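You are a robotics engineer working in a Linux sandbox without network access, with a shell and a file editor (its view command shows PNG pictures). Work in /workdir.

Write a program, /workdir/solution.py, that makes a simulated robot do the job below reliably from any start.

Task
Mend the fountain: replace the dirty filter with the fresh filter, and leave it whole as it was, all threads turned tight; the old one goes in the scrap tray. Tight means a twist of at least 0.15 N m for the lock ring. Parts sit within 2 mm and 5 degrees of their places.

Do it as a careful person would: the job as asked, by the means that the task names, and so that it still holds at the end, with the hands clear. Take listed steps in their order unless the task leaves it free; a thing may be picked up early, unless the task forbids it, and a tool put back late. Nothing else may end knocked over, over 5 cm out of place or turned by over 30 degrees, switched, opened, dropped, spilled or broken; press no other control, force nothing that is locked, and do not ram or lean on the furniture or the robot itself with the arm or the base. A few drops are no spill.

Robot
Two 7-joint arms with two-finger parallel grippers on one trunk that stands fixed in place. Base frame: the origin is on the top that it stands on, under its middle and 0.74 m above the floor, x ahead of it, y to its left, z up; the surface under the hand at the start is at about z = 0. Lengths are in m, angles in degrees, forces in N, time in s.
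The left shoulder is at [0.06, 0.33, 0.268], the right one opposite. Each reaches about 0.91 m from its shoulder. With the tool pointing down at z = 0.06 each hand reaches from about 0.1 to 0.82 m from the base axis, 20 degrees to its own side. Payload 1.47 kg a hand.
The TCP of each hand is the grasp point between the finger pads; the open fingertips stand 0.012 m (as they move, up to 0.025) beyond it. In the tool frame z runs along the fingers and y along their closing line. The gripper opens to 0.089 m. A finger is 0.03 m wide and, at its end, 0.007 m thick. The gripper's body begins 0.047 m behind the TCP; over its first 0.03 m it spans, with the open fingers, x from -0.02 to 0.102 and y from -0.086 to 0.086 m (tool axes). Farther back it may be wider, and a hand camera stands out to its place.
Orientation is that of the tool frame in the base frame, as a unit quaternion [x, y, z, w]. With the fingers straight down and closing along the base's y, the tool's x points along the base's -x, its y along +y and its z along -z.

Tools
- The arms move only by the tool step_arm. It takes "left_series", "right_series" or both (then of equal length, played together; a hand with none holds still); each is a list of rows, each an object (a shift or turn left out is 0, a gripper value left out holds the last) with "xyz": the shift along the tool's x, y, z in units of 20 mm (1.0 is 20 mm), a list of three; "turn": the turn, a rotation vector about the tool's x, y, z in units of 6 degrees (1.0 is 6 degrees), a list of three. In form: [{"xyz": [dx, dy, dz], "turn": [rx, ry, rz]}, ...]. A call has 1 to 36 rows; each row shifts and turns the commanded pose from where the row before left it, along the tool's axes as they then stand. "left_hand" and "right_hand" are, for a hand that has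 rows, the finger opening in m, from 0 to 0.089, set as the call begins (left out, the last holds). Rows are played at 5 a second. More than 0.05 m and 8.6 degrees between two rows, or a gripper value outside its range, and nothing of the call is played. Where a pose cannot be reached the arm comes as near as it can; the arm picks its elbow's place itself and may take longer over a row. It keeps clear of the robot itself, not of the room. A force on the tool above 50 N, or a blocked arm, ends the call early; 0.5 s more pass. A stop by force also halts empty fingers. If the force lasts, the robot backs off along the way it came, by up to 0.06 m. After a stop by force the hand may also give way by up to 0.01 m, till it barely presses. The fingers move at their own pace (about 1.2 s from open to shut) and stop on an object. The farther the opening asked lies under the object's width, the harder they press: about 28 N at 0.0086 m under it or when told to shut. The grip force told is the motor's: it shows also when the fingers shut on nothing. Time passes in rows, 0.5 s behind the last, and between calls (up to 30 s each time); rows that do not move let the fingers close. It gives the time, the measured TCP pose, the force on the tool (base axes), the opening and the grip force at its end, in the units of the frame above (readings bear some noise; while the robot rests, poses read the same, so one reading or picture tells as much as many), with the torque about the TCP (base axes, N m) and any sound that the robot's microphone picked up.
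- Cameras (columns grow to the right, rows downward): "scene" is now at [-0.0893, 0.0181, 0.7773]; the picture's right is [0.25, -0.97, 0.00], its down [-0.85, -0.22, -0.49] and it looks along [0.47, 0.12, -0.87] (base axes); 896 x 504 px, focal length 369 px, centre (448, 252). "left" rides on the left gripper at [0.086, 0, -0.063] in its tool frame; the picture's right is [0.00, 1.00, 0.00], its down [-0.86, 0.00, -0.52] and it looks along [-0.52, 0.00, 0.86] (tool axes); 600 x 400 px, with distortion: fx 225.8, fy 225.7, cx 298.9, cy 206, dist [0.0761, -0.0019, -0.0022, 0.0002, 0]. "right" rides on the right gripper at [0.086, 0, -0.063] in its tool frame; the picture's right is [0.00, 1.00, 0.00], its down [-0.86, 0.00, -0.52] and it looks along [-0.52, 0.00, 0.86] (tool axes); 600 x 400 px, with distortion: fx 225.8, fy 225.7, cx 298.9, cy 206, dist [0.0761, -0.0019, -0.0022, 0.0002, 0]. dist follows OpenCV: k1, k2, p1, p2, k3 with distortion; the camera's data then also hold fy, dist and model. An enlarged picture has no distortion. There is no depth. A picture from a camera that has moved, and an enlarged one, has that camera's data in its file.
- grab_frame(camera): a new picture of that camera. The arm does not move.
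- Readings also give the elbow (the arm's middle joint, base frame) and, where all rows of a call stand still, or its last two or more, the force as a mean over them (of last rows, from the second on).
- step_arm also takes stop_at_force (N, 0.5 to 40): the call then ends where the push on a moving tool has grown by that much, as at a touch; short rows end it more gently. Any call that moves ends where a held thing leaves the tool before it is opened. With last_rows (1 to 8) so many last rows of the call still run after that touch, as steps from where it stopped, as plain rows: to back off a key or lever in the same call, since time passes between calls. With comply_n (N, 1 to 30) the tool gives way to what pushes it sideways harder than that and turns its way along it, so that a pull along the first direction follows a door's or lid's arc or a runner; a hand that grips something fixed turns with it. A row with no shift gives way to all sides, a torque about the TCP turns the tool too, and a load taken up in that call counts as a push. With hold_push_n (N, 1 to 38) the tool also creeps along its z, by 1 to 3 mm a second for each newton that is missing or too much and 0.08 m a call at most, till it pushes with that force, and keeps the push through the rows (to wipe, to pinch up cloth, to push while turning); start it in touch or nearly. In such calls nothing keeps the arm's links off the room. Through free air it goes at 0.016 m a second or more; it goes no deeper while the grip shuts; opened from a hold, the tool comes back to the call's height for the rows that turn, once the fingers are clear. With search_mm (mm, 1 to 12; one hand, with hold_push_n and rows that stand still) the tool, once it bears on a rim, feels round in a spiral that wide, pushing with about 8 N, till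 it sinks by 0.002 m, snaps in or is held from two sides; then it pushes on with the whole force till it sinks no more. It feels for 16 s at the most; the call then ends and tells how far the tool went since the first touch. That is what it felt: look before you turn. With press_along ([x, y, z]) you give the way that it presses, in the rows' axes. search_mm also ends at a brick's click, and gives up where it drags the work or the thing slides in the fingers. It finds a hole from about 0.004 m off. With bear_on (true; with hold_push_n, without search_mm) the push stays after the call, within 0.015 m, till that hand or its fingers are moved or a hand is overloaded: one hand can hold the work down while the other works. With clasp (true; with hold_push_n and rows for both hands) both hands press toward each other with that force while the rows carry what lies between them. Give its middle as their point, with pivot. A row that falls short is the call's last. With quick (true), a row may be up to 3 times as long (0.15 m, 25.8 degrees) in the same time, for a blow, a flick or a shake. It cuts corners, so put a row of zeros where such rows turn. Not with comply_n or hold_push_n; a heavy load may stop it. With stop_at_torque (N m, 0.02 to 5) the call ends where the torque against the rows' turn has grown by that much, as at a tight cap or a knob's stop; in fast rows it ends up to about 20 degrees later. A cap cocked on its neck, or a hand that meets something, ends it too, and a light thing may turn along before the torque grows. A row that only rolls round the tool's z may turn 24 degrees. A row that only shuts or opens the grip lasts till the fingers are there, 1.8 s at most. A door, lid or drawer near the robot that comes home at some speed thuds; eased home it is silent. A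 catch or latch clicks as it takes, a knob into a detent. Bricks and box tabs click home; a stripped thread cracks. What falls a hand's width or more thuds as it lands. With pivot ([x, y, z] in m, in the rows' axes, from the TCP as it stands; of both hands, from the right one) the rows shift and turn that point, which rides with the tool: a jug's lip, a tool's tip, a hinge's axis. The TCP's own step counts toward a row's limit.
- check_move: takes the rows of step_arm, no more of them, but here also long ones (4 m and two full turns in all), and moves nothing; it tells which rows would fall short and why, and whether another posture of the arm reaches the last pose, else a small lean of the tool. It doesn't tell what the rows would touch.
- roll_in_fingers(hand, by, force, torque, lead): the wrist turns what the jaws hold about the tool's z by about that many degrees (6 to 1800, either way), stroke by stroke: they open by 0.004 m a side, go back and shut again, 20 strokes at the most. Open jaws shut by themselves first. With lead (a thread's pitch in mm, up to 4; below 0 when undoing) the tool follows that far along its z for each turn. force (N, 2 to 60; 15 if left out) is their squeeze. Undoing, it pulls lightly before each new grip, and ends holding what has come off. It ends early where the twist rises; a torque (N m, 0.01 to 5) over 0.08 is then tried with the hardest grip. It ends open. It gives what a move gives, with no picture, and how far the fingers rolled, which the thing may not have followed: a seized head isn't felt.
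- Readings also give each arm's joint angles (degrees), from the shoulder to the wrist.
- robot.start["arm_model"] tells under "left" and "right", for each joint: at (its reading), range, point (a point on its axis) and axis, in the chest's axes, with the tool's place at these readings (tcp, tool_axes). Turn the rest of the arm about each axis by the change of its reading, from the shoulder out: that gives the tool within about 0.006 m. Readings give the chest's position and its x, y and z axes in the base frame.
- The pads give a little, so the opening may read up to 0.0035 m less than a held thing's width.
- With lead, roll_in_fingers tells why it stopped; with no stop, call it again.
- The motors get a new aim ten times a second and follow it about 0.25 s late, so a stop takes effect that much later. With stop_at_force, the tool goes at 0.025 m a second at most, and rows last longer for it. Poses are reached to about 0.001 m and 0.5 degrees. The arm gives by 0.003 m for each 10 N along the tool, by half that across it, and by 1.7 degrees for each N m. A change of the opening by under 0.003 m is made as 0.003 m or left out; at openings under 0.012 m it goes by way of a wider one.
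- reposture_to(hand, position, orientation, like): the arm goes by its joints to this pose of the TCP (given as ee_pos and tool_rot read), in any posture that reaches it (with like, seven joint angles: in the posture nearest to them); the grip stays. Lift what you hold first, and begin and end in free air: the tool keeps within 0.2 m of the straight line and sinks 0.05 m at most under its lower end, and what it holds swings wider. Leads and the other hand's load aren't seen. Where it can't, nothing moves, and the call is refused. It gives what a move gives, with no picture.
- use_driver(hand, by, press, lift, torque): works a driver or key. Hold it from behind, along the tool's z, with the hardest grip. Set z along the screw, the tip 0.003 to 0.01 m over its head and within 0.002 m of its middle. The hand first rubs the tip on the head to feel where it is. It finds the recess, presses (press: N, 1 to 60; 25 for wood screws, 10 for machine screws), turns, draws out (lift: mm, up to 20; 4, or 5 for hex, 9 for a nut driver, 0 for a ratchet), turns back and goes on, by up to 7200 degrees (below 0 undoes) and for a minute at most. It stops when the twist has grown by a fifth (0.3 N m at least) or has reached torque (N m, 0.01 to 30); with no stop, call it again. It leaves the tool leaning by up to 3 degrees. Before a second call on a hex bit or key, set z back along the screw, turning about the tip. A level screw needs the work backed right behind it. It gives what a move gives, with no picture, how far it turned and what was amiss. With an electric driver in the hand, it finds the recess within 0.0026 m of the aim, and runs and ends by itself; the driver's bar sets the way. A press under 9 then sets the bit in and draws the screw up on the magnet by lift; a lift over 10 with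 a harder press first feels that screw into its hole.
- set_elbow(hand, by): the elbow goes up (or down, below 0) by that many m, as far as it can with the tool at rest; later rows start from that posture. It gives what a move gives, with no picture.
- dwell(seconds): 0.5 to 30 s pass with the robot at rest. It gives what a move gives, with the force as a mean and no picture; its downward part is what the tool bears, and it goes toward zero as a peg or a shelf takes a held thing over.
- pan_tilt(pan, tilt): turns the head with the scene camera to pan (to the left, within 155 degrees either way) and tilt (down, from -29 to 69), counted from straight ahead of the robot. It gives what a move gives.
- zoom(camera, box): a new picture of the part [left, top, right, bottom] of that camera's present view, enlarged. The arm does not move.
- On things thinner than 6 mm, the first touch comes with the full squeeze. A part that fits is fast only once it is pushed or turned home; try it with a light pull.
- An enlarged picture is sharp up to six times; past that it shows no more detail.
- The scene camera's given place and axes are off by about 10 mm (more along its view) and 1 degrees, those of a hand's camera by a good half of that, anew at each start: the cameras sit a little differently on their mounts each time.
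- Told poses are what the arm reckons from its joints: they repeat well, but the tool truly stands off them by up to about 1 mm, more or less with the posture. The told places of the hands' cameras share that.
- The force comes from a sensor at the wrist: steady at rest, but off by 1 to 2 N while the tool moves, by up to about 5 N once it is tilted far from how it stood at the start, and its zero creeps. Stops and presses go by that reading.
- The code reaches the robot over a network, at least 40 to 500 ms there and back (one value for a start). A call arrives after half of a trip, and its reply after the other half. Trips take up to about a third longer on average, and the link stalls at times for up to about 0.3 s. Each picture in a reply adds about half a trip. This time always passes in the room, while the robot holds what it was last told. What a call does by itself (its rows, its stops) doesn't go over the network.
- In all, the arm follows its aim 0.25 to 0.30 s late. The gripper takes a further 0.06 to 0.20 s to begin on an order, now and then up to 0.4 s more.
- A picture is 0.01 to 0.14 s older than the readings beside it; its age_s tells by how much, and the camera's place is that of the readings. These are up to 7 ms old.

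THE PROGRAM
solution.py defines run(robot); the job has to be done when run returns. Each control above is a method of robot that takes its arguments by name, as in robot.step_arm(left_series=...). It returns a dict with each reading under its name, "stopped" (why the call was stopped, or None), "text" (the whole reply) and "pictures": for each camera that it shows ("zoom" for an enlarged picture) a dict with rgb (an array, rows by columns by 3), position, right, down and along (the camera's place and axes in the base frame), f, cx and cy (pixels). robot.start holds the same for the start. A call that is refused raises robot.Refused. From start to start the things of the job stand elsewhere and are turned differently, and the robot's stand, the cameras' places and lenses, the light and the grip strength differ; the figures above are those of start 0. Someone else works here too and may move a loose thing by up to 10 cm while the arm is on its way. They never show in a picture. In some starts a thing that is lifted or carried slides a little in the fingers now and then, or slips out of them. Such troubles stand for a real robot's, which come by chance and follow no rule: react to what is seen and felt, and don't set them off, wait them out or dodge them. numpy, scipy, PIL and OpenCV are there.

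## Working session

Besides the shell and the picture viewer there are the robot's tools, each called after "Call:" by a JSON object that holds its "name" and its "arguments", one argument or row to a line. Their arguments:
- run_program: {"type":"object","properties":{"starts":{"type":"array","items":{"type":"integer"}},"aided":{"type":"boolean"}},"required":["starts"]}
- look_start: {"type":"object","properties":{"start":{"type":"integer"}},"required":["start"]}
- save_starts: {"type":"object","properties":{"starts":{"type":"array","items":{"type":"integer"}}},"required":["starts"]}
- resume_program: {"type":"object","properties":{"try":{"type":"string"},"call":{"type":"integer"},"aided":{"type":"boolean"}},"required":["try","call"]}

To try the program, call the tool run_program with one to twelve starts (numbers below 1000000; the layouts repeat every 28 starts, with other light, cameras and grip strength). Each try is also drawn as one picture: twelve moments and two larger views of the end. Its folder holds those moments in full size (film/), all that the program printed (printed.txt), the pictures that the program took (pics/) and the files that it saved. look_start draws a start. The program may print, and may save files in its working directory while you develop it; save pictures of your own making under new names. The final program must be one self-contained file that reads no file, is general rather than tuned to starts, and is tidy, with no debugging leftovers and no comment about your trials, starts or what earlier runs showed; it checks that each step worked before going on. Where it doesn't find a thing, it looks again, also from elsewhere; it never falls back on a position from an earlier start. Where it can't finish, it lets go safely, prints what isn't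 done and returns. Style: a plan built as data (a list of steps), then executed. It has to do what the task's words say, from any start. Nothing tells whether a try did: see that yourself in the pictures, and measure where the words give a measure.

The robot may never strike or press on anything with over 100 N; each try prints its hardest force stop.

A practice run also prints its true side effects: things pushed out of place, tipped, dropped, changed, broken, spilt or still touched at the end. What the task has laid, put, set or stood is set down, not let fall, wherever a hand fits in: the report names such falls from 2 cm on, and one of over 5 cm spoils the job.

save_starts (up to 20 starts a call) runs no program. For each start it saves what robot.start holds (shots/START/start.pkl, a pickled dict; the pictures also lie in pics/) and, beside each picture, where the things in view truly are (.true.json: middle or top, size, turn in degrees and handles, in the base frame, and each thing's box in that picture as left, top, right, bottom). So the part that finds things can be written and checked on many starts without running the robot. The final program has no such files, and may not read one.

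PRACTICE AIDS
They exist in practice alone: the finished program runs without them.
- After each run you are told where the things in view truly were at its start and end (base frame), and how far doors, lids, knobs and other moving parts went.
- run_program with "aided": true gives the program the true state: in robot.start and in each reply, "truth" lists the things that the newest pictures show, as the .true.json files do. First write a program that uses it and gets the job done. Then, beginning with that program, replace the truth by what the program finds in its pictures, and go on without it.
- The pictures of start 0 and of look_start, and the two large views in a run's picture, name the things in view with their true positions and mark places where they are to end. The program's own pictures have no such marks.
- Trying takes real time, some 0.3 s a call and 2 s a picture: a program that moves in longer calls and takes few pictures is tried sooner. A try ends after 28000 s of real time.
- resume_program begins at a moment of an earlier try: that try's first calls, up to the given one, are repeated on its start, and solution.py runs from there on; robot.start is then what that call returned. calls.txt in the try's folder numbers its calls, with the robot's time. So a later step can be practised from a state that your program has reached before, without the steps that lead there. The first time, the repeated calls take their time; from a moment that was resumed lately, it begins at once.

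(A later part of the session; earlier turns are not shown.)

```bash
cd /workdir && wc -l src/*.py && cat build.sh && cat src/i_job.py
```

```text
  129 src/a_base.py
  106 src/b_shapes.py
  123 src/c_things.py
  209 src/d_vision.py
  139 src/e_room.py
  258 src/f_arm.py
  225 src/g_watch.py
   86 src/h_choice.py
  367 src/i_job.py
 1642 total
#!/bin/bash
# ./build.sh dev|final
cd /workdir
if [ "$1" = final ]; then cat src/*.py | grep -v '#DEV$' > solution.py; python3 dev/lint.py solution.py all; else cat src/*.py dev/proxy.py > solution.py; python3 dev/lint.py solution.py; fi
python3 -c "import os; os.chdir('/tmp'); exec(open('/workdir/solution.py').read())" && wc -l solution.py


# ---------------------------------------------------------------- the job

TWIST = 0.25            # N m; the lock ring is tight from 0.15 on
STROKE = 120            # of the wrist on the lock ring
ON_RIM = 1.8            # the fountain's tilt from which on it stands on a filter's rim
ON_HUB = 6              # and on its hub
PUSHES = (20, 28, 36)   # N; tried one after the other on the nozzle cap


class Job:
    def __init__(self, robot):
        self.rig, self.room = Rig(robot), Room()
        left, right = self.arms = Arm(self.rig, self.room, "left", 1), Arm(self.rig, self.room, "right", -1)
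        left.other, right.other = right, left
        self.watch = Watch(self.rig, self.room, self.arms)

    # Taking

    def approach(self, thing, options, lift, opening):
        """Bring a hand over the first tool pose of the options that it can get to. Gives that option."""
        for arm, tool in options:
            arm.other.stand_by()
            if arm.twisted:
                arm.stand_by()
            if arm.travel(lift @ tool, opening, then=[tool]):
                return arm, tool
        raise Trouble(f"no hand can get at the {thing.name}")

    def reach_for(self, thing, places, grips=Thing.grips):
        """Bring an open hand over a thing and look at it. Gives the arm and the tool pose that holds the thing."""
        for _ in range(4):
            if self.room.pose_of(thing) is None:
                self.watch.search(thing)
            guess = self.room.pose_of(thing)
            grip_sets = grips(thing, guess)[:1] if thing in self.room.stack else grips(thing, guess)
            options = holds(self.arms, thing, guess, grip_sets, places)
            arm, tool = self.approach(thing, options, rise(self.room, thing, guess), thing.opening(guess))
            if thing in self.room.stack:
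                self.watch.measure_on_post(arm, thing)
                self.room.turns.setdefault(thing.seat, yaw_of(self.room.stack[thing]))
            elif not self.watch.measure(arm.camera, thing, guess):
                self.watch.search(thing, arm)
                continue
            pose = self.room.pose_of(thing)
            angle, nearest = min(((length(turn_of(inverse(tool) @ option)), option)
                                  for option in pose @ np.concatenate(grips(thing, pose))), key=first_of)
            if angle < 25:
                return arm, nearest
        raise Trouble(f"the {thing.name} does not stay where it is seen")

    def seize(self, arm, thing, tool):
        behind = tool @ shift(z=-0.04)
        arm.settle(shift(z=arm.aim[2, 3] - behind[2, 3]) @ behind)
        if arm.feel(tool, force=5.0) and arm.pose[2, 3] > tool[2, 3] + 0.003:
            raise Trouble(f"something is in the way of the {thing.name}")
        if apart(arm.pose, tool) > 0.001:
            arm.settle(tool)
        arm.set_fingers(0.0)
        LOG("  seized", arm.opening, ((arm.pose - tool)[:3, 3] * 1000).round(1), arm.read("contact_force"))  #DEV
        if abs(arm.opening - thing.span(self.room.pose_of(thing))) > 0.004:
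            raise Trouble(f"the fingers missed the {thing.name}")
        arm.load, arm.grip = thing, inverse(self.room.pose_of(thing)) @ arm.pose

    def pick_up(self, thing, places):
        """Take a thing from the post or the table, with a hand that can bring it to one of the places."""
        for arm in self.arms:
            if arm.load is thing:
                return arm
        if thing is CAP and CAP in self.room.stack and not self.rig.heard_after("pop", "snap"):
            self.pry_cap()
        arm, tool = self.reach_for(thing, places)
        top = (rise(self.room, thing, self.room.pose_of(thing)) @ tool)[2, 3]
        self.seize(arm, thing, tool)
        if thing is RING and RING in self.room.stack:
            self.unscrew(arm, tool)
        if arm.feel(shift(z=top - arm.aim[2, 3]) @ arm.aim, force=11.0):
            raise Trouble(f"the {thing.name} does not come free")
        self.room.forget(thing)
        arm.other.stand_by()
        return arm

    def pry_cap(self):
        """Lever the cap loose, with one corner of the fingertips holding it and the other bearing on the petals."""
        arm, tool = self.reach_for(PETALS, self.room.seat(PETALS), lambda *_: [PRYING])
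        arm.set_fingers(CAP.width + 0.01)
        arm.settle(shift(z=arm.aim[2, 3] - tool[2, 3]) @ tool)
        if not arm.feel(tool, beyond=0.005, force=2.0) or arm.pose[2, 3] > tool[2, 3] + 0.003:
            raise Trouble("the petals are not felt where they are seen")
        arm.set_fingers(0.0)
        start, pops = arm.aim, self.rig.heard.count("pop")
        pivot = carry(start, (-0.015, 0, SHUT_TIP)) + (0, 0, 0.02)
        for angle in (3, 6, 9, 12, 15):
            arm.play(strides([arm.aim, about(pivot, turn(*angle * start[:3, 1])) @ start], 0.0015, 1.0))
            if self.rig.heard.count("pop") > pops:
                break
        LOG("  pried", angle, arm.opening, ((start - tool)[:3, 3] * 1000).round(1))  #DEV
        arm.play(strides([arm.aim, start], 0.0015, 1.5))
        arm.set_fingers(CAP.width + GAPE)
        arm.back_off(0.05)

    def screw(self, arm, tool, way, **options):
        """Turn the lock ring in strokes about the tool pose. Gives the reason why they stopped."""
        for _ in range(16):
            arm.set_fingers(RING.width + 0.012)
            arm.move([shift(z=arm.aim[2, 3] - tool[2, 3]) @ tool @ turn(z=-way * STROKE / 2)])
            arm.settle(shift(*(tool - arm.aim)[:2, 3]) @ arm.aim)
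            reply = arm.call("roll_in_fingers", hand=arm.name, by=way * STROKE, lead=way * PITCH, **options)
            if reply["stopped"]:
                LOG("  rolled", _, reply["stopped"], reply.get("fingers rolled"), ((arm.pose - tool)[:3, 3] * 1000).round(1))  #DEV
                return reply["stopped"]
        return ""

    def unscrew(self, arm, tool):
        if "come off" not in self.screw(arm, tool, -1):
            raise Trouble("the lock ring does not come off")
        arm.set_fingers(0.0)

    # Getting the fountain off a thing

    def wheel_fountain(self):
        """Lift the fountain's raised edge on the fingers and push it ahead like a barrow."""
        arm, tool = self.approach(BASIN, wheelings(self.room, self.arms), shift(z=0.12), FORK)
        ahead = level(tool[:3, 2])
        if arm.feel(tool) or not arm.feel(shift(*0.015 * ahead) @ tool, beyond=0.03, force=3.0):
            raise Trouble("the fountain's edge is not felt where it is seen")
        LOG("  edge", (arm.pose - tool)[:3, 3] @ ahead)  #DEV
        ways = 0.024 * ahead, WHEELED * level(self.room.poses[BASIN][:3, 2])
        arm.move([shift(*way + (0, 0, 0.018)) @ arm.aim for way in ways], pace=0.002)
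        arm.feel(shift(z=-0.026) @ arm.aim, force=16.0)
        arm.feel(shift(*-0.035 * ahead) @ arm.aim, force=16.0)
        arm.back_off(0.2)
        self.watch.search_fountain(arm)

    def draw_out(self, thing):
        """Drag a thing from under the fountain's raised edge, tipped so that the fountain slides off it."""
        basin = self.room.poses[BASIN]
        self.room.poses[thing] = shift(*-0.115 * level(basin[:3, 2])) @ upright(basin, self.room.table)
        self.room.explain(thing)
        arm, tool = self.reach_for(thing, self.room.spots(thing))
        self.seize(arm, thing, tool)
        way = [shift(*-out * level(tool[:3, 2]) + (0, 0, up)) @ arm.aim
               for out, up in ((0, 0), (0, 0.016), (0.06, 0.016), (0.065, 0.001))]
        arm.play(strides(way, 0.002), stop_at_force=20)
        self.room.poses[thing] = upright(arm.load_pose, self.room.table)
        self.let_go(arm)
        arm.back_off(0.12)
        self.watch.search_fountain(arm)

    # Putting

    def bring(self, arm, places):
        """Carry the load to above the easiest of the places. Gives the pose that it is to have there."""
        arm.other.stand_by()
        for _, tool, pose in varied(placings(arm, arm.load, arm.grip, places)):
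            if arm.travel(rise(self.room, arm.load, pose) @ tool, then=[tool]):
                return pose
        raise Trouble(f"no way is free for the {arm.load.name}")

    def let_go(self, arm):
        thing, pose, arm.load = arm.load, arm.load_pose, None
        arm.set_fingers(thing.width + GAPE if arm.opening < thing.width + GAPE else WIDE_OPEN)
        arm.move([rise(self.room, thing, pose) @ arm.aim], pace=0.012)

    def set_down(self, arm, pose):
        thing = arm.load
        self.watch.measure_load(arm)
        arm.move([shift(z=0.035) @ pose @ arm.grip], pace=0.012)
        touched = arm.feel(pose @ arm.grip, beyond=0.008, force=3.0)
        LOG("  set down", touched, ((arm.load_pose - pose)[:3, 3] * 1000).round(1), pose[:3, 3])  #DEV
        if not touched or arm.load_pose[2, 3] > pose[2, 3] + 0.005:
            raise Trouble(f"the {thing.name} does not come to rest where it should")
        self.let_go(arm)
        if not self.watch.measure(arm.camera, thing, pose):
            self.room.lose(thing, pose)
            raise Trouble(f"the {thing.name} is not seen where it was put")

    def lower(self, arm, rest):
        """Slide the load down the post to just above a height, feeling for the way where it catches."""
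        for _ in range(5):
            caught = arm.feel(shift(z=rest + 0.002 - arm.load_pose[2, 3]) @ arm.aim)
            LOG("  lowered", caught, round((arm.load_pose[2, 3] - rest) * 1000, 1), arm.read("contact_force"))  #DEV
            if caught:
                self.watch.measure_load(arm)
            if arm.load_pose[2, 3] < rest + 0.004:
                return
            arm.play([arm.aim] * 3, hold_push_n=3, search_mm=4, press_along=(-arm.aim[2, :3]).tolist())
        raise Trouble(f"the {arm.load.name} does not go down the post")

    # The steps of the plan

    def survey(self):
        self.watch.survey()

    def calibrate(self):
        self.watch.calibrate()

    def free(self, thing):
        if tilt_of(self.room.poses[BASIN]) > ON_HUB:
            self.wheel_fountain()
        if ON_HUB > tilt_of(self.room.poses[BASIN]) > ON_RIM:
            self.draw_out(thing)
        if tilt_of(self.room.poses[BASIN]) > ON_RIM:
            raise Trouble("the fountain does not stand level")
        self.room.poses[BASIN] = upright(self.room.poses[BASIN], self.room.table)

    def find(self, thing):
        if thing not in self.room.poses:
            self.watch.find(thing)

    def park(self, thing):
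        """Stand a thing upright on a free place. One that has tipped over comes up a quarter turn at a time."""
        for _ in range(4):
            places = parking(self.room, self.arms, thing)
            arm = self.pick_up(thing, places)
            self.set_down(arm, self.bring(arm, places))
            if tilt_of(self.room.poses[thing]) < 45:
                return self.room.fallen.discard(thing)
        raise Trouble(f"the {thing.name} does not come upright")

    def scrap(self, thing):
        arm = self.pick_up(thing, self.room.in_tray())
        self.bring(arm, self.room.in_tray())
        if not self.watch.measure(arm.camera, TRAY, self.room.poses[TRAY]):
            self.watch.search(TRAY, arm)
        self.set_down(arm, self.bring(arm, self.room.in_tray()))

    def put_on(self, thing):
        """String a thing on the post, turned as it was at first."""
        if thing in self.room.fallen and thing not in self.room.stack:
            self.park(thing)
        arm = self.pick_up(thing, self.room.seat(thing))
        seat = inverse(self.room.poses[BASIN]) @ self.bring(arm, self.room.seat(thing)) @ shift(z=PROUD.get(thing, 0))
        view = self.watch.measure_load(arm, self.watch.fountain_outline(0.0))
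        if thing is not DISH:
            self.watch.measure_fountain(view)
        pose = self.room.poses[BASIN] @ seat
        arm.settle(shift(z=POST_TIP + 0.008 - seat[2, 3]) @ pose @ arm.grip)
        self.lower(arm, pose[2, 3])
        self.let_go(arm)
        self.room.stack[thing] = seat
        if self.watch.measure_on_post(arm, thing) > PROUD.get(thing, 0) + 0.0025:
            raise Trouble(f"the {thing.name} stands proud of its seat")
        if thing.period and abs(wrap(yaw_of(self.room.stack[thing]) - yaw_of(seat), thing.period)) > 4:
            raise Trouble(f"the {thing.name} is not turned as it was")

    def tighten(self, thing):
        if thing not in self.room.stack:
            self.put_on(thing)
        arm, tool = self.reach_for(thing, self.room.seat(thing))
        self.seize(arm, thing, tool)
        stopped = self.screw(arm, tool, 1, torque=TWIST)
        self.let_go(arm)
        self.room.stack[thing] = shift(z=thing.seat)
        if self.watch.measure_on_post(arm, thing) > 0.0015 or "torque asked for" not in stopped:
            raise Trouble(f"the {thing.name} is not tight on its seat")

    def press_home(self, thing):
        if thing not in self.room.stack:
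            self.put_on(thing)
        arm, tool = self.reach_for(thing, self.room.seat(thing))
        top = shift(z=self.room.pose_of(thing)[2, 3] + thing.height + SHUT_TIP - tool[2, 3]) @ tool
        arm.set_fingers(0.0)
        arm.settle(shift(z=0.01) @ top)
        for force in PUSHES:
            arm.feel(shift(z=min(top[2, 3] - arm.aim[2, 3], -0.001)) @ arm.aim, beyond=0.025, force=force)
            LOG("  pressed", force, self.rig.heard, ((arm.pose - top)[:3, 3] * 1000).round(1), arm.read("contact_force"), self.rig.readings["stopped"])  #DEV
            if self.rig.heard_after("snap", "pop"):
                break
        else:
            raise Trouble(f"the {thing.name} does not snap home")
        arm.back_off(0.03)
        arm.set_fingers(thing.width + GAPE)
        self.room.stack[thing] = shift(z=thing.seat)
        if self.watch.measure_on_post(arm, thing) > 0.002:
            raise Trouble(f"the {thing.name} stands proud of its seat")

    def withdraw(self):
        for arm in self.arms:
            arm.stand_by()

    # Getting out of trouble

    def recover(self):
        """Take the hands up and away from the work. Only a thing that has come free stays in the fingers."""
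        for arm in self.arms:
            arm.camera.wide()  #DEV
            if arm.load and self.room.pose_of(arm.load) is not None:
                arm.load = None
            height = self.room.table + (0.25 if BASIN in self.room.under(arm.pose) else 0.12) - arm.pose[2, 3]
            if height > 0:
                if not arm.load and arm.opening > 0.003:
                    arm.set_fingers(min(arm.opening + 0.012, WIDE_OPEN))
                arm.back_off(height)
            if arm.twisted:
                arm.stand_by()

    def empty_hands(self):
        for arm in self.arms:
            if arm.load:
                arm.put_aside.append(arm.load)
                self.set_down(arm, self.bring(arm, parking(self.room, self.arms, arm.load)))

    def attempt(self, step):
        """Do a step, and try it again where it goes wrong, at last from the beginning. Tells whether it is done."""
        for count in range(ATTEMPTS):
            try:
                step.action(self, *step.things)
                return True
            except Trouble as trouble:
                print(f"{step.title}: {trouble}")
                LOG("TROUBLE", f"[{PROXY.n}]", trouble, self.rig.heard)  #DEV
                with suppress(Trouble):
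                    self.recover()
                    if count >= 2:
                        self.empty_hands()
        return False

    def give_up(self):
        for action in (self.empty_hands, self.withdraw):
            with suppress(Trouble):
                action()


# ---------------------------------------------------------------- the plan

class Step(NamedTuple):
    title: str
    action: Callable
    things: list = []


ATTEMPTS = 6
PLAN = [
    Step("survey the table", Job.survey),
    Step("calibrate the cameras", Job.calibrate),
    Step("find the scrap tray", Job.find, [TRAY]),
    Step("free the fresh filter if the fountain stands on it", Job.free, [FRESH_FILTER]),
    Step("find the fresh filter", Job.find, [FRESH_FILTER]),
    Step("pull off the nozzle cap", Job.park, [CAP]),
    Step("take off the petal ring", Job.park, [PETALS]),
    Step("take off the flower stem", Job.park, [STEM]),
    Step("unscrew the lock ring", Job.park, [RING]),
    Step("take off the drinking dish", Job.park, [DISH]),
    Step("put the dirty filter in the scrap tray", Job.scrap, [DIRTY_FILTER]),
    Step("put in the fresh filter", Job.put_on, [FRESH_FILTER]),
    Step("put back the drinking dish", Job.put_on, [DISH]),
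    Step("put back the lock ring", Job.put_on, [RING]),
    Step("tighten the lock ring", Job.tighten, [RING]),
    Step("put back the flower stem", Job.put_on, [STEM]),
    Step("put back the petal ring", Job.put_on, [PETALS]),
    Step("put back the nozzle cap", Job.put_on, [CAP]),
    Step("press the nozzle cap home", Job.press_home, [CAP]),
    Step("take the hands clear", Job.withdraw),
]


def run(robot):
    job = Job(robot)
    for index, step in enumerate(PLAN):
        STEP(job, index)  #DEV
        if not job.attempt(step):
            job.give_up()
            print("Not done:", "; ".join(step.title for step in PLAN[index:]))
            return
    print("The fountain is whole again with the fresh filter, and the dirty one lies in the scrap tray.")
```

```bash
cd /workdir && cat src/g_watch.py src/h_choice.py
```

```text
# ---------------------------------------------------------------- finding and measuring

# Shares of a shape's edges that have to match.
SURE = 0.55
LIKELY = 0.42
PERHAPS = 0.3


def outline(pose, radius, *heights):
    return carry(pose, np.concatenate([circle(radius, z)[0] for z in heights]))


class Watch:
    """Keeps the room up to date from what the three cameras see."""

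    def __init__(self, rig, room, arms):
        self.room, self.arms, self.head = room, arms, Camera(rig, "scene")
        self.overviews, self.sightings = [], []

    def look_round(self, first=None, angles=(50, 0, -50, -25, 25, 75, 110)):
        """Wide views of the table: from the first arm where it is, from the head, and from both hands."""
        if first:
            yield first.camera.wide()
        for arm in self.arms:
            arm.stand_by()
        yield self.head.wide()
        for arm in self.arms:
            for angle in angles:
                if arm.travel(arm.lookout(angle), None if arm.load else WIDE_OPEN):
                    yield arm.camera.wide()
            arm.stand_by()

    def survey(self):
        self.overviews = []
        for wide in self.look_round(angles=(100, 50, 0, -50)):
            self.overviews.append(wide)
            self.room.carve(wide)
            if not self.sightings and (view := self.spot_fountain(wide)):
                self.sight(view)
        self.room.chart(self.overviews)
        if not self.sightings:
            raise Trouble("the fountain is not to be seen")

    def search_fountain(self, arm=None):
        if not any(map(self.spot_fountain, self.look_round(arm))):
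            raise Trouble("the fountain is not to be seen")

    def spot_fountain(self, wide):
        """Find the fountain by its flower or its brim, however it is tilted. Gives the close view of it."""
        mark = FLOWER if CAP in self.room.stack else BRIM
        tilts = [turn(*around(tilt, angle)) for tilt, count in ((0, 1), (5, 6), (10, 12), (14, 18))
                 for angle in range(0, 360, 360 // count)]
        for spot in islice(wide.patches(mark, self.room.table + mark.seat), 3):
            view = wide.camera.close_up(outline(shift(*spot[:2], self.room.table), 0.11, 0.07, 0.14)).past_load()
            top = view.fit(mark.shape, spins(mark, shift(*spot)), spread(0.024), LYING)[1]
            offsets = np.vstack([spread(0.006, 0.003) + depth * unit(view.eye - spot) for depth in (-0.015, 0, 0.015)])
            if self.fit_fountain(view, top @ tilts @ shift(z=-mark.seat), offsets):
                return view
        return None

    def fit_fountain(self, view, guesses, offsets):
        quality, pose = view.fit(self.room.fountain(set(self.room.stack) - {STEM}), guesses, offsets, FREE, 0.003)
        LOG("  sight", view.camera.name, round(quality, 2), pose[:3, 3], round(tilt_of(pose), 1)); CMP(BASIN, pose)  #DEV
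        if quality > SURE:
            self.room.poses[BASIN] = pose
            self.room.explain(BASIN)
        return quality > SURE

    def sight(self, view):
        """Work out from this view of the fountain and all earlier ones where it and the cameras truly are."""
        pose = self.room.poses[BASIN]
        self.sightings.append((view, inverse(view.pose) @ pose))
        cameras = [self.head] + [arm.camera for arm in self.arms]
        marks = np.vstack([around(0.07, np.arange(0, 360, 90), 0.08), around(0.03, np.arange(0, 360, 120), 0.15)])

        def misfit(changes):
            errors = dict(zip(cameras, changes[6:].reshape(3, 6)))
            rays = [unit(carry(inverse(nudged(view.told, errors[view.camera])) @ nudged(pose, changes[:6]), marks))
                    - unit(carry(seen, marks)) for view, seen in self.sightings]
            return np.concatenate([np.ravel(rays) / 0.002, changes[6:] / np.tile([7, 7, 12, 0.6, 0.6, 0.6], 3)])

        changes = least_squares(misfit, np.zeros(24)).x.reshape(4, 6)
        for camera, change in zip(cameras, changes[1:]):
            camera.error = nudged(np.eye(4), change)
        self.room.poses[BASIN] = nudged(pose, changes[0])
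        self.changes = changes  #DEV

    def calibrate(self):
        """Look at the fountain with each hand from sides that differ as much as can be."""
        for arm in self.arms:
            arm.other.stand_by()
            middle = shift(*carry(self.room.poses[BASIN], (0, 0, 0.11)))
            tools = np.array([middle @ pointing(heading, lean) @ shift(z=-0.14)
                              for heading in range(0, 360, 20) for lean in (-25, 0, 25)])
            costs = arm.strain(tools) + crowding(arm.clearance(tools, WIDE_OPEN), 0.03)
            novelty, count = np.full(len(tools), 2.0), 0
            while count < 4 and costs.min() < np.inf:
                best = np.argmax(novelty - costs)
                costs[best] = np.inf
                if arm.travel(tools[best], WIDE_OPEN):
                    view = arm.camera.close_up(self.fountain_outline(0.02))
                    self.room.carve(view)
                    offsets = np.vstack([spread(0.03, 0.003) + (0, 0, z) for z in np.linspace(-0.024, 0.024, 7)])
                    if self.fit_fountain(view, [self.room.poses[BASIN]], offsets):
                        self.sight(view)
                        count += 1
                    changes = (tools - tools[best])[:, :3, :3]
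                    novelty = np.minimum(novelty, length(changes[:, :, 1]) + 2 * length(changes[:, 2]))
        if len(self.sightings) < 4:
            raise Trouble("the fountain could not be seen from enough sides")
        self.room.table = outline(self.room.poses[BASIN], BASIN_FOOT, 0.0)[:, 2].min()
        self.room.chart(self.overviews + [view for view, _ in self.sightings])
        LOG("  calibrated", self.changes[1:].round(2), "table", self.room.table); CMP(BASIN, self.room.poses[BASIN])  #DEV

    def fountain_outline(self, margin):
        pose = self.room.poses[BASIN]
        return np.vstack([outline(pose, BASIN.radius + margin, 0.08), outline(pose, 0.02 + margin, 0.17)])

    def past_fountain(self, view):
        return view.past_load().behind(Group([BASIN.shape, self.room.fountain()]), self.room.poses[BASIN])

    def fit_lying(self, view, thing, spot, reach, step):
        """The best fit of a thing that lies near a spot, in any way that it may have fallen."""
        floor, offsets, ray = self.room.floor(thing, spot), spread(reach, step), view.eye - spot
        fits = [view.fit(thing.shape, spins(thing, floor), offsets, LYING, step)]
        for tilt in thing.tilts if thing in self.room.fallen else []:
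            tipped = floor @ turns(12) @ thing.lying(turn(x=tilt))
            along_ray = shift(*ray[:2] * (thing.middle(tipped[0]) - spot)[2] / ray[2])
            pose = view.fit(thing.shape, along_ray @ tipped, offsets, FALLEN, step)[1]
            fits.append(view.fit(thing.shape, spins(thing, pose), spread(0), FALLEN))
        if len(fits) > 1: LOG("    tumbles", [(round(q, 2), round(tilt_of(p))) for q, p in fits])  #DEV
        fits = [fit for fit in fits if view.has_colour(thing, fit[1]) and not self.room.on_other_hub(thing, fit[1])]
        return max(fits, key=first_of, default=(0.0, floor))

    def spot(self, view, thing):
        """The fits of a thing lying anywhere on the table or on the fountain in a view, the best first."""
        view, room = self.past_fountain(view), self.room
        spots = view.patches(thing, room.table + thing.height / 2)
        if thing in room.fallen:
            high = view.patches(thing, room.floor(thing, room.poses[BASIN][:3, 3])[2, 3] + thing.height / 2)
            spots = chain(islice(filter(room.is_bare, spots), 3),
                          (spot for spot in high if BASIN in room.under(shift(*spot))))
        fits = [self.fit_lying(view, thing, spot, 0.02, 0.003) for spot in islice(spots, 5)]
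        return sorted(fits, key=first_of, reverse=True)

    def find(self, thing):
        fits = [fit for view in self.overviews for fit in self.spot(view, thing)]
        quality, pose = max(fits, key=first_of, default=(0.0, None))
        LOG("  find", thing.name, round(quality, 2))  #DEV
        if quality < SURE:
            self.search(thing)
        else:
            self.room.poses[thing] = pose
            self.room.explain(thing)
        CMP(thing, self.room.poses[thing])  #DEV

    def search(self, thing, arm=None):
        """Look for a thing from one place after another."""
        self.room.forget(thing)
        for wide in self.look_round(arm):
            for quality, pose in self.spot(wide, thing)[:2]:
                LOG("  search", thing.name, wide.camera.name, round(quality, 2))  #DEV
                if quality > PERHAPS and self.measure(wide.camera, thing, pose):
                    return self.room.explain(thing)
        raise Trouble(f"the {thing.name} is not to be seen")

    def measure(self, camera, thing, guess):
        """Fit a thing that lies near a guessed pose. Tells whether it is there."""
        spot, half = thing.middle(guess), thing.height / 2
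        view = self.past_fountain(camera.close_up(outline(shift(*spot), max(thing.radius + 0.02, 0.06), -half, half)))
        quality, pose = self.fit_lying(view, thing, spot, 0.016, 0.002)
        if 0 < quality < SURE:
            quality, pose = view.refine(thing.shape, pose, FREE)
        LOG("  measure", thing.name, round(quality, 2), round(tilt_of(pose))); CMP(thing, pose)  #DEV
        if quality > SURE:
            leans = thing.dip(pose) > 0.002 or tilt_of(pose) > 90
            self.room.poses[thing] = pose if leans else upright(pose, self.room.floor(thing, spot)[2, 3])
        return quality > SURE

    def measure_fountain(self, view):
        """Fit the fountain as a whole, and then without the discs, which may sit off its axis."""
        basin = self.room.poses[BASIN]
        quality, pose = view.fit(self.room.fountain(), spins(BASIN, basin), spread(0.016), LYING)
        LOG("  fountain", round(quality, 2)); CMP(BASIN, pose)  #DEV
        if quality < LIKELY:
            for thing in self.room.fallen & set(self.room.stack):
                self.room.forget(thing)
            self.search_fountain(view.camera.arm)
            raise Trouble("the fountain is not as it was")
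        pose = pose @ turn(z=yaw_of(basin) - yaw_of(pose))
        pose = view.refine(self.room.fountain([RING, STEM, PETALS, CAP]), pose, CENTRED, widths=(0.0005, 0.0003))[1]
        self.room.poses[BASIN] = shift(*carry(pose, (0, 0, 0.12))) @ turn(z=yaw_of(basin)) @ shift(z=-0.12)
        CMP(BASIN, self.room.poses[BASIN])  #DEV

    def measure_on_post(self, arm, thing):
        """See where the fountain stands, and how its top part sits on it. Gives its height above its seat."""
        view = arm.camera.close_up(self.fountain_outline(0.005))
        self.measure_fountain(view)
        basin = self.room.poses[BASIN]
        view = view.behind(self.room.fountain(set(self.room.stack) - {thing}), basin)
        quality, pose = view.fit(thing.shape, spins(thing, self.room.pose_of(thing)), spread(0.002), STRUNG)
        LOG("  on post", thing.name, round(quality, 2), view.has_colour(thing, pose), ((inverse(basin) @ pose)[:3, 3] * 1000 - (0, 0, thing.seat * 1000)).round(1), round(tilt_of(pose), 1)); CMP(thing, pose)  #DEV
        if quality < (LIKELY if thing in self.room.fallen else PERHAPS) or not view.has_colour(thing, pose):
            self.room.forget(thing)
            self.room.fallen.add(thing)
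            raise Trouble(f"the {thing.name} is not on the post")
        self.room.fallen.discard(thing)
        self.room.stack[thing] = shift(z=self.room.stack[thing][2, 3]) @ turn(z=yaw_of(pose) - yaw_of(basin))
        return pose[2, 3] - basin[2, 3] - thing.seat

    def measure_load(self, arm, also=np.zeros((0, 3))):
        """See how the thing sits in the fingers. Gives the view past it."""
        thing, guess = arm.load, arm.load_pose
        view = arm.camera.close_up(np.vstack([outline(guess, max(thing.radius + 0.02, 0.06), 0.0, thing.height), also]))
        pads = carry(guess, (0, 0, thing.hold))
        guesses = [about(pads, turn(*angle * arm.pose[:3, 1])) @ guess for angle in range(-24, 25, 8)]
        slid = view.fit(thing.shape, guesses, spread(0.012, axes=arm.pose[:3, ::2].T), SLID)
        held = view.refine(thing.shape, guess, HELD, widths=(0.001, 0.0005, 0.0003))
        quality, pose = held if held[0] > slid[0] - 0.15 else slid
        LOG("  load", arm.name, thing.name, round(slid[0], 2), round(held[0], 2), ((inverse(arm.pose) @ (pose - guess))[:3, 3] * 1000).round(1), turn_of(inverse(arm.pose) @ pose @ inverse(guess) @ arm.pose).round(1)); CMP(thing, pose)  #DEV
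        if quality > LIKELY:
            arm.grip = inverse(pose) @ arm.pose
        return view.past_load()


# ---------------------------------------------------------------- choosing how to hold and where to put

FORK = 0.056            # their opening under the fountain's edge
LAST_RESORT = 6         # the cost of a way that is taken only where no better one is left
WHEELED = 0.13          # how far the fountain has to go to come clear of a filter
# In the petal ring's frame: the fingertips astride the cap, with their low corner between two petals.
PRYING = turns(60) @ turn(z=30) @ shift(0.017, 0, 0.002) @ pointing(0, -45) @ shift(0.015, 0, -SHUT_TIP)


def varied(options, count=10):
    """The cheapest of the options (cost, arm, tool pose, ...), leaving out those much like a cheaper one."""
    chosen = []
    for cost, arm, tool, *rest in sorted(options, key=first_of):
        if cost == np.inf or len(chosen) == count:
            break
        if not any(arm is other and apart(tool, like) < 0.05 and length((tool - like)[:3, 1]) < 0.4
                   for other, like, *_ in chosen):
            chosen.append((arm, tool, *rest))
    return chosen


def rise(room, thing, pose):
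    """The lift that takes a thing clear of where it is."""
    if BASIN in room.under(pose):
        return shift(z=room.table + POST_TIP + 0.025 + thing.dip(pose) - pose[2, 3])
    return shift(z=0.045 + 0.7 * thing.radius)


def effort(arm, thing, pose, tools):
    """The costs of tool poses at which the hand has a thing at about a pose."""
    hovers, opening = rise(arm.room, thing, pose) @ tools, thing.opening(pose)
    ignored = [thing] + arm.room.under(pose)
    gaps = np.minimum(arm.clearance(tools, opening, ignored), arm.clearance(hovers, opening, ignored))
    tightness = np.minimum(crowding(gaps, 0.04), 2 * LAST_RESORT + crowding(gaps + 0.01, 0.01))
    return np.maximum(arm.strain(tools), arm.strain(hovers)) + tightness + 3 * (1 + tools[..., 2, 2])


def placings(arm, thing, grip, places):
    """The ways to put down a thing, as cost, arm, tool pose and thing's pose.

    Unless it is held from above, it is laid on its side in such a way that it can be taken again,
    or stood on its skirt's edge so that it tips upright."""
    on_side, tilt = grip[2, 2] > -0.2, 75 if thing.skirt else 90
    landing = thing.lying(turn(*tilt * level(np.cross(grip[:3, 2], (0, 0, -1))))) if on_side else np.eye(4)
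    for place in places:
        poses = place.pose @ turns(place.period or 15) @ landing
        costs = place.cost + effort(arm, thing, place.pose, poses @ grip)
        if on_side and not thing.skirt:
            costs += effort(arm, thing, place.pose, poses @ thing.grips(landing)[0])
        yield from zip(costs, repeat(arm), poses @ grip, poses)


def holds(arms, thing, pose, grip_sets, places):
    """The arms and tool poses with which a thing can be taken to one of the places, the easiest first."""
    options = []
    for arm, grips in product(arms, grip_sets):
        kinds = max(1, len(grips) * places[0].period // 360)
        ends = [min(map(first_of, placings(arm, thing, grip, places))) for grip in grips[:kinds]]
        costs = effort(arm, thing, pose, pose @ grips) + np.resize(ends, len(grips)) + 2 * apart(arm.aim, pose)
        costs += LAST_RESORT * ((grips is not grip_sets[0]) + arm.put_aside.count(thing))
        options += zip(costs, repeat(arm), pose @ grips)
    LOG("  holds", thing.name, [(arm.name[0], round(float(cost), 1), round(heading_of(grip))) for cost, arm, grip in sorted(options, key=first_of)[:1]], sum(o[0] < np.inf for o in options))  #DEV
    return varied(options)


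def parking(room, arms, thing):
    """Free places for a thing that leave the best one for the dish."""
    if thing is DISH or DISH not in room.stack:
        return room.spots(thing)
    options = chain.from_iterable(placings(arm, DISH, DISH.grips()[0][0], room.spots(DISH)) for arm in arms)
    return room.spots(thing, kept=[min(options, key=first_of)[-1]])


def wheelings(room, arms):
    """The arms and tool poses with the fingertips before the raised edge of the fountain, the easiest first."""
    basin, fountain, options = room.poses[BASIN], [BASIN, POST, *STACK], []
    for arm, angle in product(arms, range(-15, 16, 5)):
        start = shift(*basin[:2, 3], room.table) @ turn(z=bearing(basin[:3, 2]) + angle)
        places = np.array([start, shift(*(WHEELED + 0.03) * level(basin[:3, 2])) @ start])
        tools = places @ shift(-0.1, 0, 0.027) @ pointing(0, 30) @ shift(0.015, 0, -0.022)
        gap = min(*arm.clearance(tools, FORK, fountain), *room.gaps(places[:, :3, 3], fountain) - 0.06)
        options.append((arm.strain(tools).max() + crowding(gap, 0.04) + (angle / 10) ** 2, arm, tools[0]))
    LOG("  wheelings", [round(float(o[0]), 1) for o in options])  #DEV
    return varied(options)
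```

```bash
cd /workdir && cat src/a_base.py src/c_things.py src/e_room.py
```

```text
"""Replace the filter of the flower fountain.

The parts are strung on the post of the basin. They are taken off from the top down and
parked on the table, the filters are swapped, and the parts go back in reverse order.
Lengths are in m, angles in degrees, and poses are 4 x 4 matrices in the base frame.
"""
from contextlib import suppress
from copy import copy
from dataclasses import dataclass, replace
from itertools import chain, islice, product, repeat
from operator import itemgetter
from typing import Callable, NamedTuple

import cv2
import numpy as np
from scipy import ndimage
from scipy.optimize import least_squares
from scipy.spatial.transform import Rotation

first_of = itemgetter(0)


class Trouble(Exception):
    """A step did not work out."""


# ---------------------------------------------------------------- geometry

def shift(x=0.0, y=0.0, z=0.0):
    pose = np.eye(4)
    pose[:3, 3] = x, y, z
    return pose


def turn(x=0.0, y=0.0, z=0.0):
    """The turn by a rotation vector."""
    pose = np.eye(4)
    pose[:3, :3] = cv2.Rodrigues(np.radians([x, y, z]))[0]
    return pose


def inverse(pose):
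    return np.linalg.inv(pose)


def carry(pose, points):
    return np.asarray(points) @ pose[:3, :3].T + pose[:3, 3]


def turn_of(pose):
    return Rotation.from_matrix(pose[:3, :3]).as_rotvec(degrees=True)


def nudged(pose, change):
    """The pose after a shift (mm) and a turn in its own axes."""
    return pose @ shift(*np.asarray(change[:3]) / 1000) @ turn(*change[3:])


def length(vectors):
    return np.linalg.norm(vectors, axis=-1)


def unit(vectors):
    return vectors / np.maximum(length(vectors), 1e-12)[..., None]


def level(vector):
    """The level direction of a vector."""
    return unit(vector * (1, 1, 0))


def wrap(angle, period=360):
    return (angle + period / 2) % period - period / 2


def bearing(vectors):
    return np.degrees(np.arctan2(vectors[..., 1], vectors[..., 0]))


def around(radius, angles, z=0.0):
    angles = np.radians(angles)
    return np.stack(np.broadcast_arrays(radius * np.cos(angles), radius * np.sin(angles), z), -1)


def tilt_of(pose):
    return np.degrees(np.arccos(np.clip(pose[2, 2], -1, 1)))


def yaw_of(poses):
    return np.degrees(np.arctan2(poses[..., 1, 0] - poses[..., 0, 1], poses[..., 0, 0] + poses[..., 1, 1]))


def upright(pose, z):
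    """The pose set upright at a height."""
    return shift(*pose[:2, 3], z) @ turn(z=yaw_of(pose))


def apart(first, second):
    """The level distance between poses."""
    return length((first - second)[..., :2, 3])


def pointing(heading, lean=0.0):
    """The tool pointing down with its camera looking along the heading, leaning to the camera's side."""
    return turn(z=heading) @ turn(y=180 - lean)


def heading_of(tools):
    return yaw_of(tools @ turn(y=180))


def turns(step, period=360):
    return np.array([turn(z=angle) for angle in range(0, period, step)])


def about(point, change):
    """The same turn, but about a point."""
    return shift(*point) @ change @ shift(*-point)


def strides(poses, pace, degrees=7.0):
    """Poses at most a pace apart along straight ways through the given ones, without the first."""
    path = []
    for start, end in zip(poses, poses[1:]):
        change = inverse(start) @ end
        way, twist = change[:3, 3], turn_of(change)
        count = int(max(length(way) / pace, length(twist) / degrees)) + 1
        path += [start @ shift(*way * share) @ turn(*twist * share) for share in np.arange(1, count + 1) / count]
    return path


# ---------------------------------------------------------------- the things of the job

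WIDE_OPEN = 0.089
GAPE = 0.022            # how much wider than a thing the fingers open
LEANS = (8, 16, 24, 32, 40, 48, 56, 64)
TUMBLES = (20, 90, 160, 180)

# Ranges of log(red / green), of log(green / blue) and of green.
YELLOW = ((-0.1, 0.5), (0.8, 9.0), (50, 999))
PINK = ((0.12, 0.8), (-0.6, -0.03), (40, 999))
GREEN = ((-2.0, -0.2), (0.2, 3.0), (25, 999))
OLIVE = ((-0.08, 0.19), (-0.04, 0.9), (25, 235))
WHITE = ((-0.14, 0.12), (-0.14, 0.14), (105, 999))
GREY = ((-0.25, 0.1), (-0.3, 0.08), (20, 190))
DARK = ((-0.25, 0.1), (-0.3, 0.08), (15, 125))
PALE = ((-0.7, 0.1), (-0.4, 0.1), (60, 999))
WOOD = ((0.13, 0.58), (0.0, 0.55), (20, 190))


@dataclass(frozen=True, eq=False)
class Thing:
    """A thing with its origin in the middle of its foot."""
    name: str
    shape: Group
    colour: tuple
    radius: float
    height: float
    patch: float            # radius of the disc that its colour fills
    period: int = 0         # the turn after which it looks the same; 0 if it is round
    seat: float = 0.0       # height of its foot in the fountain
    width: float = 0.0      # of the hub that it is held by
    hold: float = 0.0       # height at which the pads hold it
    lean: float = 0.0       # of the tool, so that the post passes behind the hand
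    flats: range = range(0, 360, 15)    # the headings at which the pads lie well on the hub
    tilts: tuple = LEANS                # at which it may come to lie after a fall
    floor: float = 0.0                  # height at which other things can lie in it
    skirt: float = 0.0                  # width of what covers the hub when it is upside down

    def grips(self, pose=np.eye(4)):
        """Sets of tool poses in the thing's frame, the best set first, for the thing as it lies."""
        def gripping(height, lean, pad, headings):
            return np.array([shift(z=height) @ pointing(heading, lean) @ inverse(shift(*pad)) for heading in headings])

        if tilt_of(pose) > 135 and self.skirt:
            return [gripping(0.001, 115, (-0.009, 0, 0.003), range(0, 360, self.period))]
        if tilt_of(pose) > 135:
            tools = gripping(0.002, -155, (self.width / 2 - 0.017, 0, 0.02), (72, 252) if self.period else self.flats)
            downward = -(pose @ tools)[:, 2, 2]
            return [tools[downward >= min(0.85, downward.max())]]
        if tilt_of(pose) > 70:
            height, heading = max(self.height, 0.016), bearing(pose[2])
            return [gripping(height, -65, (0, 0, 0.02), [heading]),
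                    gripping(height, -90, (0, 0, 0.02), [heading]) @ turns(180)]
        if self.lean:
            return [gripping(self.hold, self.lean, (0.006, 0, 0.018), self.flats)]
        pads = {0: (0, 0, 0.018), -22: (-0.008, 0, 0.02), 22: (0.008, 0, 0.02)}
        return [gripping(self.hold, lean, pad, self.flats) for lean, pad in pads.items()]

    def span(self, pose):
        """Its width between the pads when it is taken from a pose."""
        return self.skirt if tilt_of(pose) > 135 and self.skirt else self.width

    def opening(self, pose):
        return min(self.span(pose) + GAPE, WIDE_OPEN)

    def middle(self, pose):
        return carry(pose, (0, 0, self.height / 2))

    def dip(self, pose):
        """How far its rim reaches above and below its middle for being tilted."""
        return self.radius * length(pose[2, :2])

    def lying(self, tip):
        """The pose in which it lies over the origin of a level top when it is tipped by a turn."""
        points = np.vstack([points for points, _ in self.shape.edges(np.array([0.0, 0.0, 1.0]))] + [np.zeros(3)])
        return shift(*-self.middle(tip)[:2], -carry(tip, points)[:, 2].min()) @ tip


CAP = Thing("nozzle cap", Group([
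    Drum(12, 0, 10, "foot back side exit", bore=6.2), Drum(10.8, 10, 13, "back"), Drum(1.75, 16.2, 16.2, "top"),
]), YELLOW, radius=0.012, height=0.016, patch=0.012, seat=0.152, width=0.024, hold=0.010, tilts=TUMBLES)
PETALS = Thing("petal ring", Group([
    Drum(12.8, 0, 14, "top side bore exit", bore=6.4),
    wreath(Drum(15.6, 0, 1.7, "foot back"), 6, out=27, squeeze=0.66),
]), PINK, radius=0.043, height=0.014, patch=0.034, period=60, seat=0.137, width=0.026, hold=0.012,
    tilts=(*LEANS, 180), skirt=0.074)
STEM = Thing("flower stem", Group([
    Drum(10.7, 0, 30, "foot top side bore exit", bore=6.4),
    wreath(Drum(15, 10.2, 12, "foot back"), 2, out=26, squeeze=0.575),
]), GREEN, radius=0.042, height=0.030, patch=0.016, period=180, seat=0.107, width=0.021, hold=0.023,
    flats=range(0, 360, 36), tilts=TUMBLES)
RING = Thing("lock ring", Group([
    Drum(16.6, 3, 14, bore=9), Drum(14, 0, 3, "foot exit", bore=9),
]), GREY, radius=0.017, height=0.014, patch=0.017, seat=0.093, width=0.0335, hold=0.010, tilts=TUMBLES)
DISH = Thing("drinking dish", Group([
    Drum(88, 5.6, 12.1, "foot back", bore=85), Drum(86, 5.6, 8.1, "", bore=9.5), Drum(19.7, 8.1, 23, bore=9.5),
    wreath(Drum(2.7, 8.1, 8.1, "top"), 12, out=66),
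]), WHITE, radius=0.088, height=0.023, patch=0.088, period=30, seat=0.070, width=0.040, hold=0.019, lean=30,
    flats=range(15, 360, 30), floor=0.008)
FRESH_FILTER = Thing("fresh filter", Group([
    Drum(55, 0, 9, "foot top bore", bore=51.5), Drum(52, 0, 7, "", bore=9), Drum(17, 7, 22, bore=9),
    wreath(Block((19, -1.5, 7), (50, 1.5, 9)), 6),
]), WHITE, radius=0.055, height=0.022, patch=0.055, period=60, seat=0.052, width=0.034, hold=0.019, lean=30,
    flats=range(15, 360, 30), floor=0.008)
DIRTY_FILTER = replace(FRESH_FILTER, name="dirty filter", colour=OLIVE)
POST = Group([Drum(7.7, 52, 90, "side"), Drum(8.5, 90, 100, ""), Drum(6, 100, 158, "side back"),
              Drum(4.8, 158, 160, "top")])
BASIN = Thing("fountain", Group([
    Drum(86.2, 20, 74.5, "back bore", bore=80), Drum(82, 52, 59, "bore", bore=56.5), POST,
]), PALE, radius=0.088, height=0.075, patch=0.088, period=60, floor=0.055)
TRAY = Thing("scrap tray", Group([
    Drum(80, 0, 4, "", bore=50), wreath(Block((-72, 82, 0), (72, 85, 22)), 4),
]), DARK, radius=0.11, height=0.022, patch=0.09, period=90, floor=0.004)
FLOWER = replace(PETALS, shape=Group([PETALS.shape, Group([CAP.shape], shift(z=CAP.seat - PETALS.seat))]))
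BRIM = replace(DISH, colour=PALE, period=0)

STACK = [DIRTY_FILTER, DISH, RING, STEM, PETALS, CAP]
POST_TIP = 0.160
BASIN_FOOT = 0.073
PITCH = 2                               # of the lock ring's thread, in mm
PROUD = {RING: 0.006, CAP: 0.001}       # how far above their seats these rest until they are fastened


# ---------------------------------------------------------------- the room

SHOULDER = np.array([0.06, 0.33, 0.268])
ROBOT_PILLARS = [(0.0, 0.0, 0.055, 0.8), (0.06, 0.33, 0.06, 0.45), (0.06, -0.33, 0.06, 0.45)]
TALLEST = 0.28
LAYER = 0.02


class Place(NamedTuple):
    """A pose for a thing, which may be turned by multiples of the period, or freely if that is 0."""
    pose: np.ndarray
    period: int = 0
    cost: float = 0.0


class Room:
    """Where the things of the job are, and how high everything else on the table may reach."""

    def __init__(self):
        self.table = 0.0
        self.poses = {}
        self.stack = {thing: shift(z=thing.seat) for thing in STACK}
        self.turns = {}         # how the part on each seat was turned before it was taken off
        self.fallen = set()     # the things that have not been stood upright since they slipped
        self.cells = ground(0.01)
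        self.heights = np.full(self.cells.shape[:2], TALLEST)
        self.distances = None

    def pose_of(self, thing):
        return self.poses[BASIN] @ self.stack[thing] if thing in self.stack else self.poses.get(thing)

    def forget(self, thing):
        self.stack.pop(thing, None)
        self.poses.pop(thing, None)

    def lose(self, thing, pose):
        """Note that a thing fell from a pose. If that was at the post, it is looked for there first."""
        self.forget(thing)
        self.fallen.add(thing)
        if apart(pose, self.poses[BASIN]) < 0.03:
            self.stack[thing] = shift(z=thing.seat + PROUD.get(thing, 0))

    def fountain(self, things=None):
        """The shape of the parts that are on the post, in the basin's frame."""
        base = POST if DISH in self.stack else BASIN.shape
        return Group([base] + [Group([thing.shape], seat) for thing, seat in self.stack.items()
                               if things is None or thing in things])

    def carve(self, view):
        """Nothing stands where a view sees through to the bare table."""
        bare = view.bare_table()
        for z in np.arange(0, TALLEST, LAYER):
            clear = sample(bare, view.project(self.cells + (0, 0, self.table + z))) > 0.9
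            self.heights[clear] = self.heights[clear].clip(max=z)
        self.distances = None

    def chart(self, views):
        """Carve all heights anew. Along and just beyond the table's edges a hand may pass, but put nothing down."""
        self.heights[:] = TALLEST
        for view in views:
            self.carve(view)
        stretches = ndimage.label(self.heights == 0)[0]
        widest = stretches == 1 + np.bincount(stretches.ravel())[1:].argmax()
        corners = cv2.boxPoints(cv2.minAreaRect(np.argwhere(widest.T))).round().astype(np.int32)
        inside = ndimage.binary_erosion(cv2.fillConvexPoly(widest * 1.0, corners, 1), np.ones((3, 3)), iterations=4)
        self.heights[~inside & (ndimage.distance_transform_edt(~inside, sampling=0.01) < 0.22)] = LAYER
        for thing in self.poses:
            self.explain(thing)

    def explain(self, thing):
        """Take a thing that has been found out of the unknown heights."""
        self.heights[length(self.cells[..., :2] - self.poses[thing][:2, 3]) < thing.radius + 0.035] = 0
        self.distances = None

    def pillars(self):
        """The known things as upright cylinders: x, y, radius and top."""
        for thing in [*self.poses, *self.stack] if BASIN in self.poses else []:
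            x, y, z = thing.middle(self.pose_of(thing))
            yield thing, (x, y, thing.radius, z + thing.height / 2 + thing.dip(self.pose_of(thing)))
            if thing is BASIN:
                yield POST, (x, y, 0.012, self.table + POST_TIP)

    def clutter_gaps(self, points):
        """How far points are from all that is not part of the job."""
        if self.distances is None:
            free = np.arange(0.0, 0.5, LAYER) > np.where(self.heights > 0, self.heights + 0.001, -1)[..., None]
            self.distances = ndimage.distance_transform_edt(free, sampling=(0.01, 0.01, LAYER))
        index = (points - self.cells[0, 0] - (0, 0, self.table)) / (0.01, 0.01, LAYER)
        return ndimage.map_coordinates(self.distances, np.moveaxis(index, -1, 0), order=1, mode="nearest")

    def gaps(self, points, ignored=()):
        """How far points are from all that stands on the table."""
        gaps = self.clutter_gaps(points)
        for x, y, radius, top in ROBOT_PILLARS + [pillar for thing, pillar in self.pillars() if thing not in ignored]:
            beside, above = length(points[..., :2] - (x, y)) - radius, points[..., 2] - top
            gaps = np.minimum(gaps, np.where((beside > 0) & (above > 0), np.hypot(beside, above),
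                                             np.maximum(beside, above)))
        return gaps

    def is_bare(self, spot):
        return self.heights[length(self.cells[..., :2] - spot[:2]) < 0.02].min() == 0

    def on_other_hub(self, thing, pose):
        return any(apart(self.pose_of(other), shift(*thing.middle(pose))) < 0.02
                   for other in [*self.poses, *self.stack] if other.width and other is not thing)

    def under(self, pose):
        """The things that a pose lies in or over."""
        return [thing for thing, (x, y, radius, _) in self.pillars() if length(pose[:2, 3] - (x, y)) < radius]

    def floor(self, thing, spot):
        """The place below a spot at which a thing comes to lie."""
        heights = [self.pose_of(base)[2, 3] + base.floor for base in self.under(shift(*spot))
                   if base not in (thing, POST) and base.floor]
        return shift(*spot[:2], max(heights, default=self.table))

    def spots(self, thing, kept=()):
        """Free places on the table for a thing, away from those kept for the dish."""
        poses = np.array([shift(x, y, self.table) for x, y, _ in self.cells[::3, ::3].reshape(-1, 3)])
        gaps = [self.gaps(poses[:, :3, 3], [thing])] + [apart(poses, pose) - DISH.radius for pose in kept]
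        costs = 5 * apart(poses, self.poses[BASIN]) + crowding(np.min(gaps, 0) - thing.radius - 0.01, 0.045)
        costs += sum(crowding(apart(poses, shift(x, y)) - 0.12, 0.16) for x, y, *_ in ROBOT_PILLARS)
        return [Place(poses[index], 0, costs[index]) for index in np.argsort(costs)[:150]]

    def seat(self, thing):
        """A part's place on the post, turned as it was at first and lined up with the dish's holes."""
        spin, holes = self.turns.get(thing.seat, 0.0), self.turns.get(DISH.seat, 0.0)
        spin -= wrap(spin - holes, DISH.period)
        return [Place(self.poses[BASIN] @ shift(z=thing.seat) @ turn(z=spin), thing.period)]

    def in_tray(self):
        return [Place(self.poses[TRAY] @ shift(z=TRAY.floor))]


def crowding(gaps, wish):
    """A cost that grows as gaps get narrower than wished."""
    return np.where(gaps > 0, 3 * (1 - gaps / wish).clip(0) ** 2, np.inf)
```

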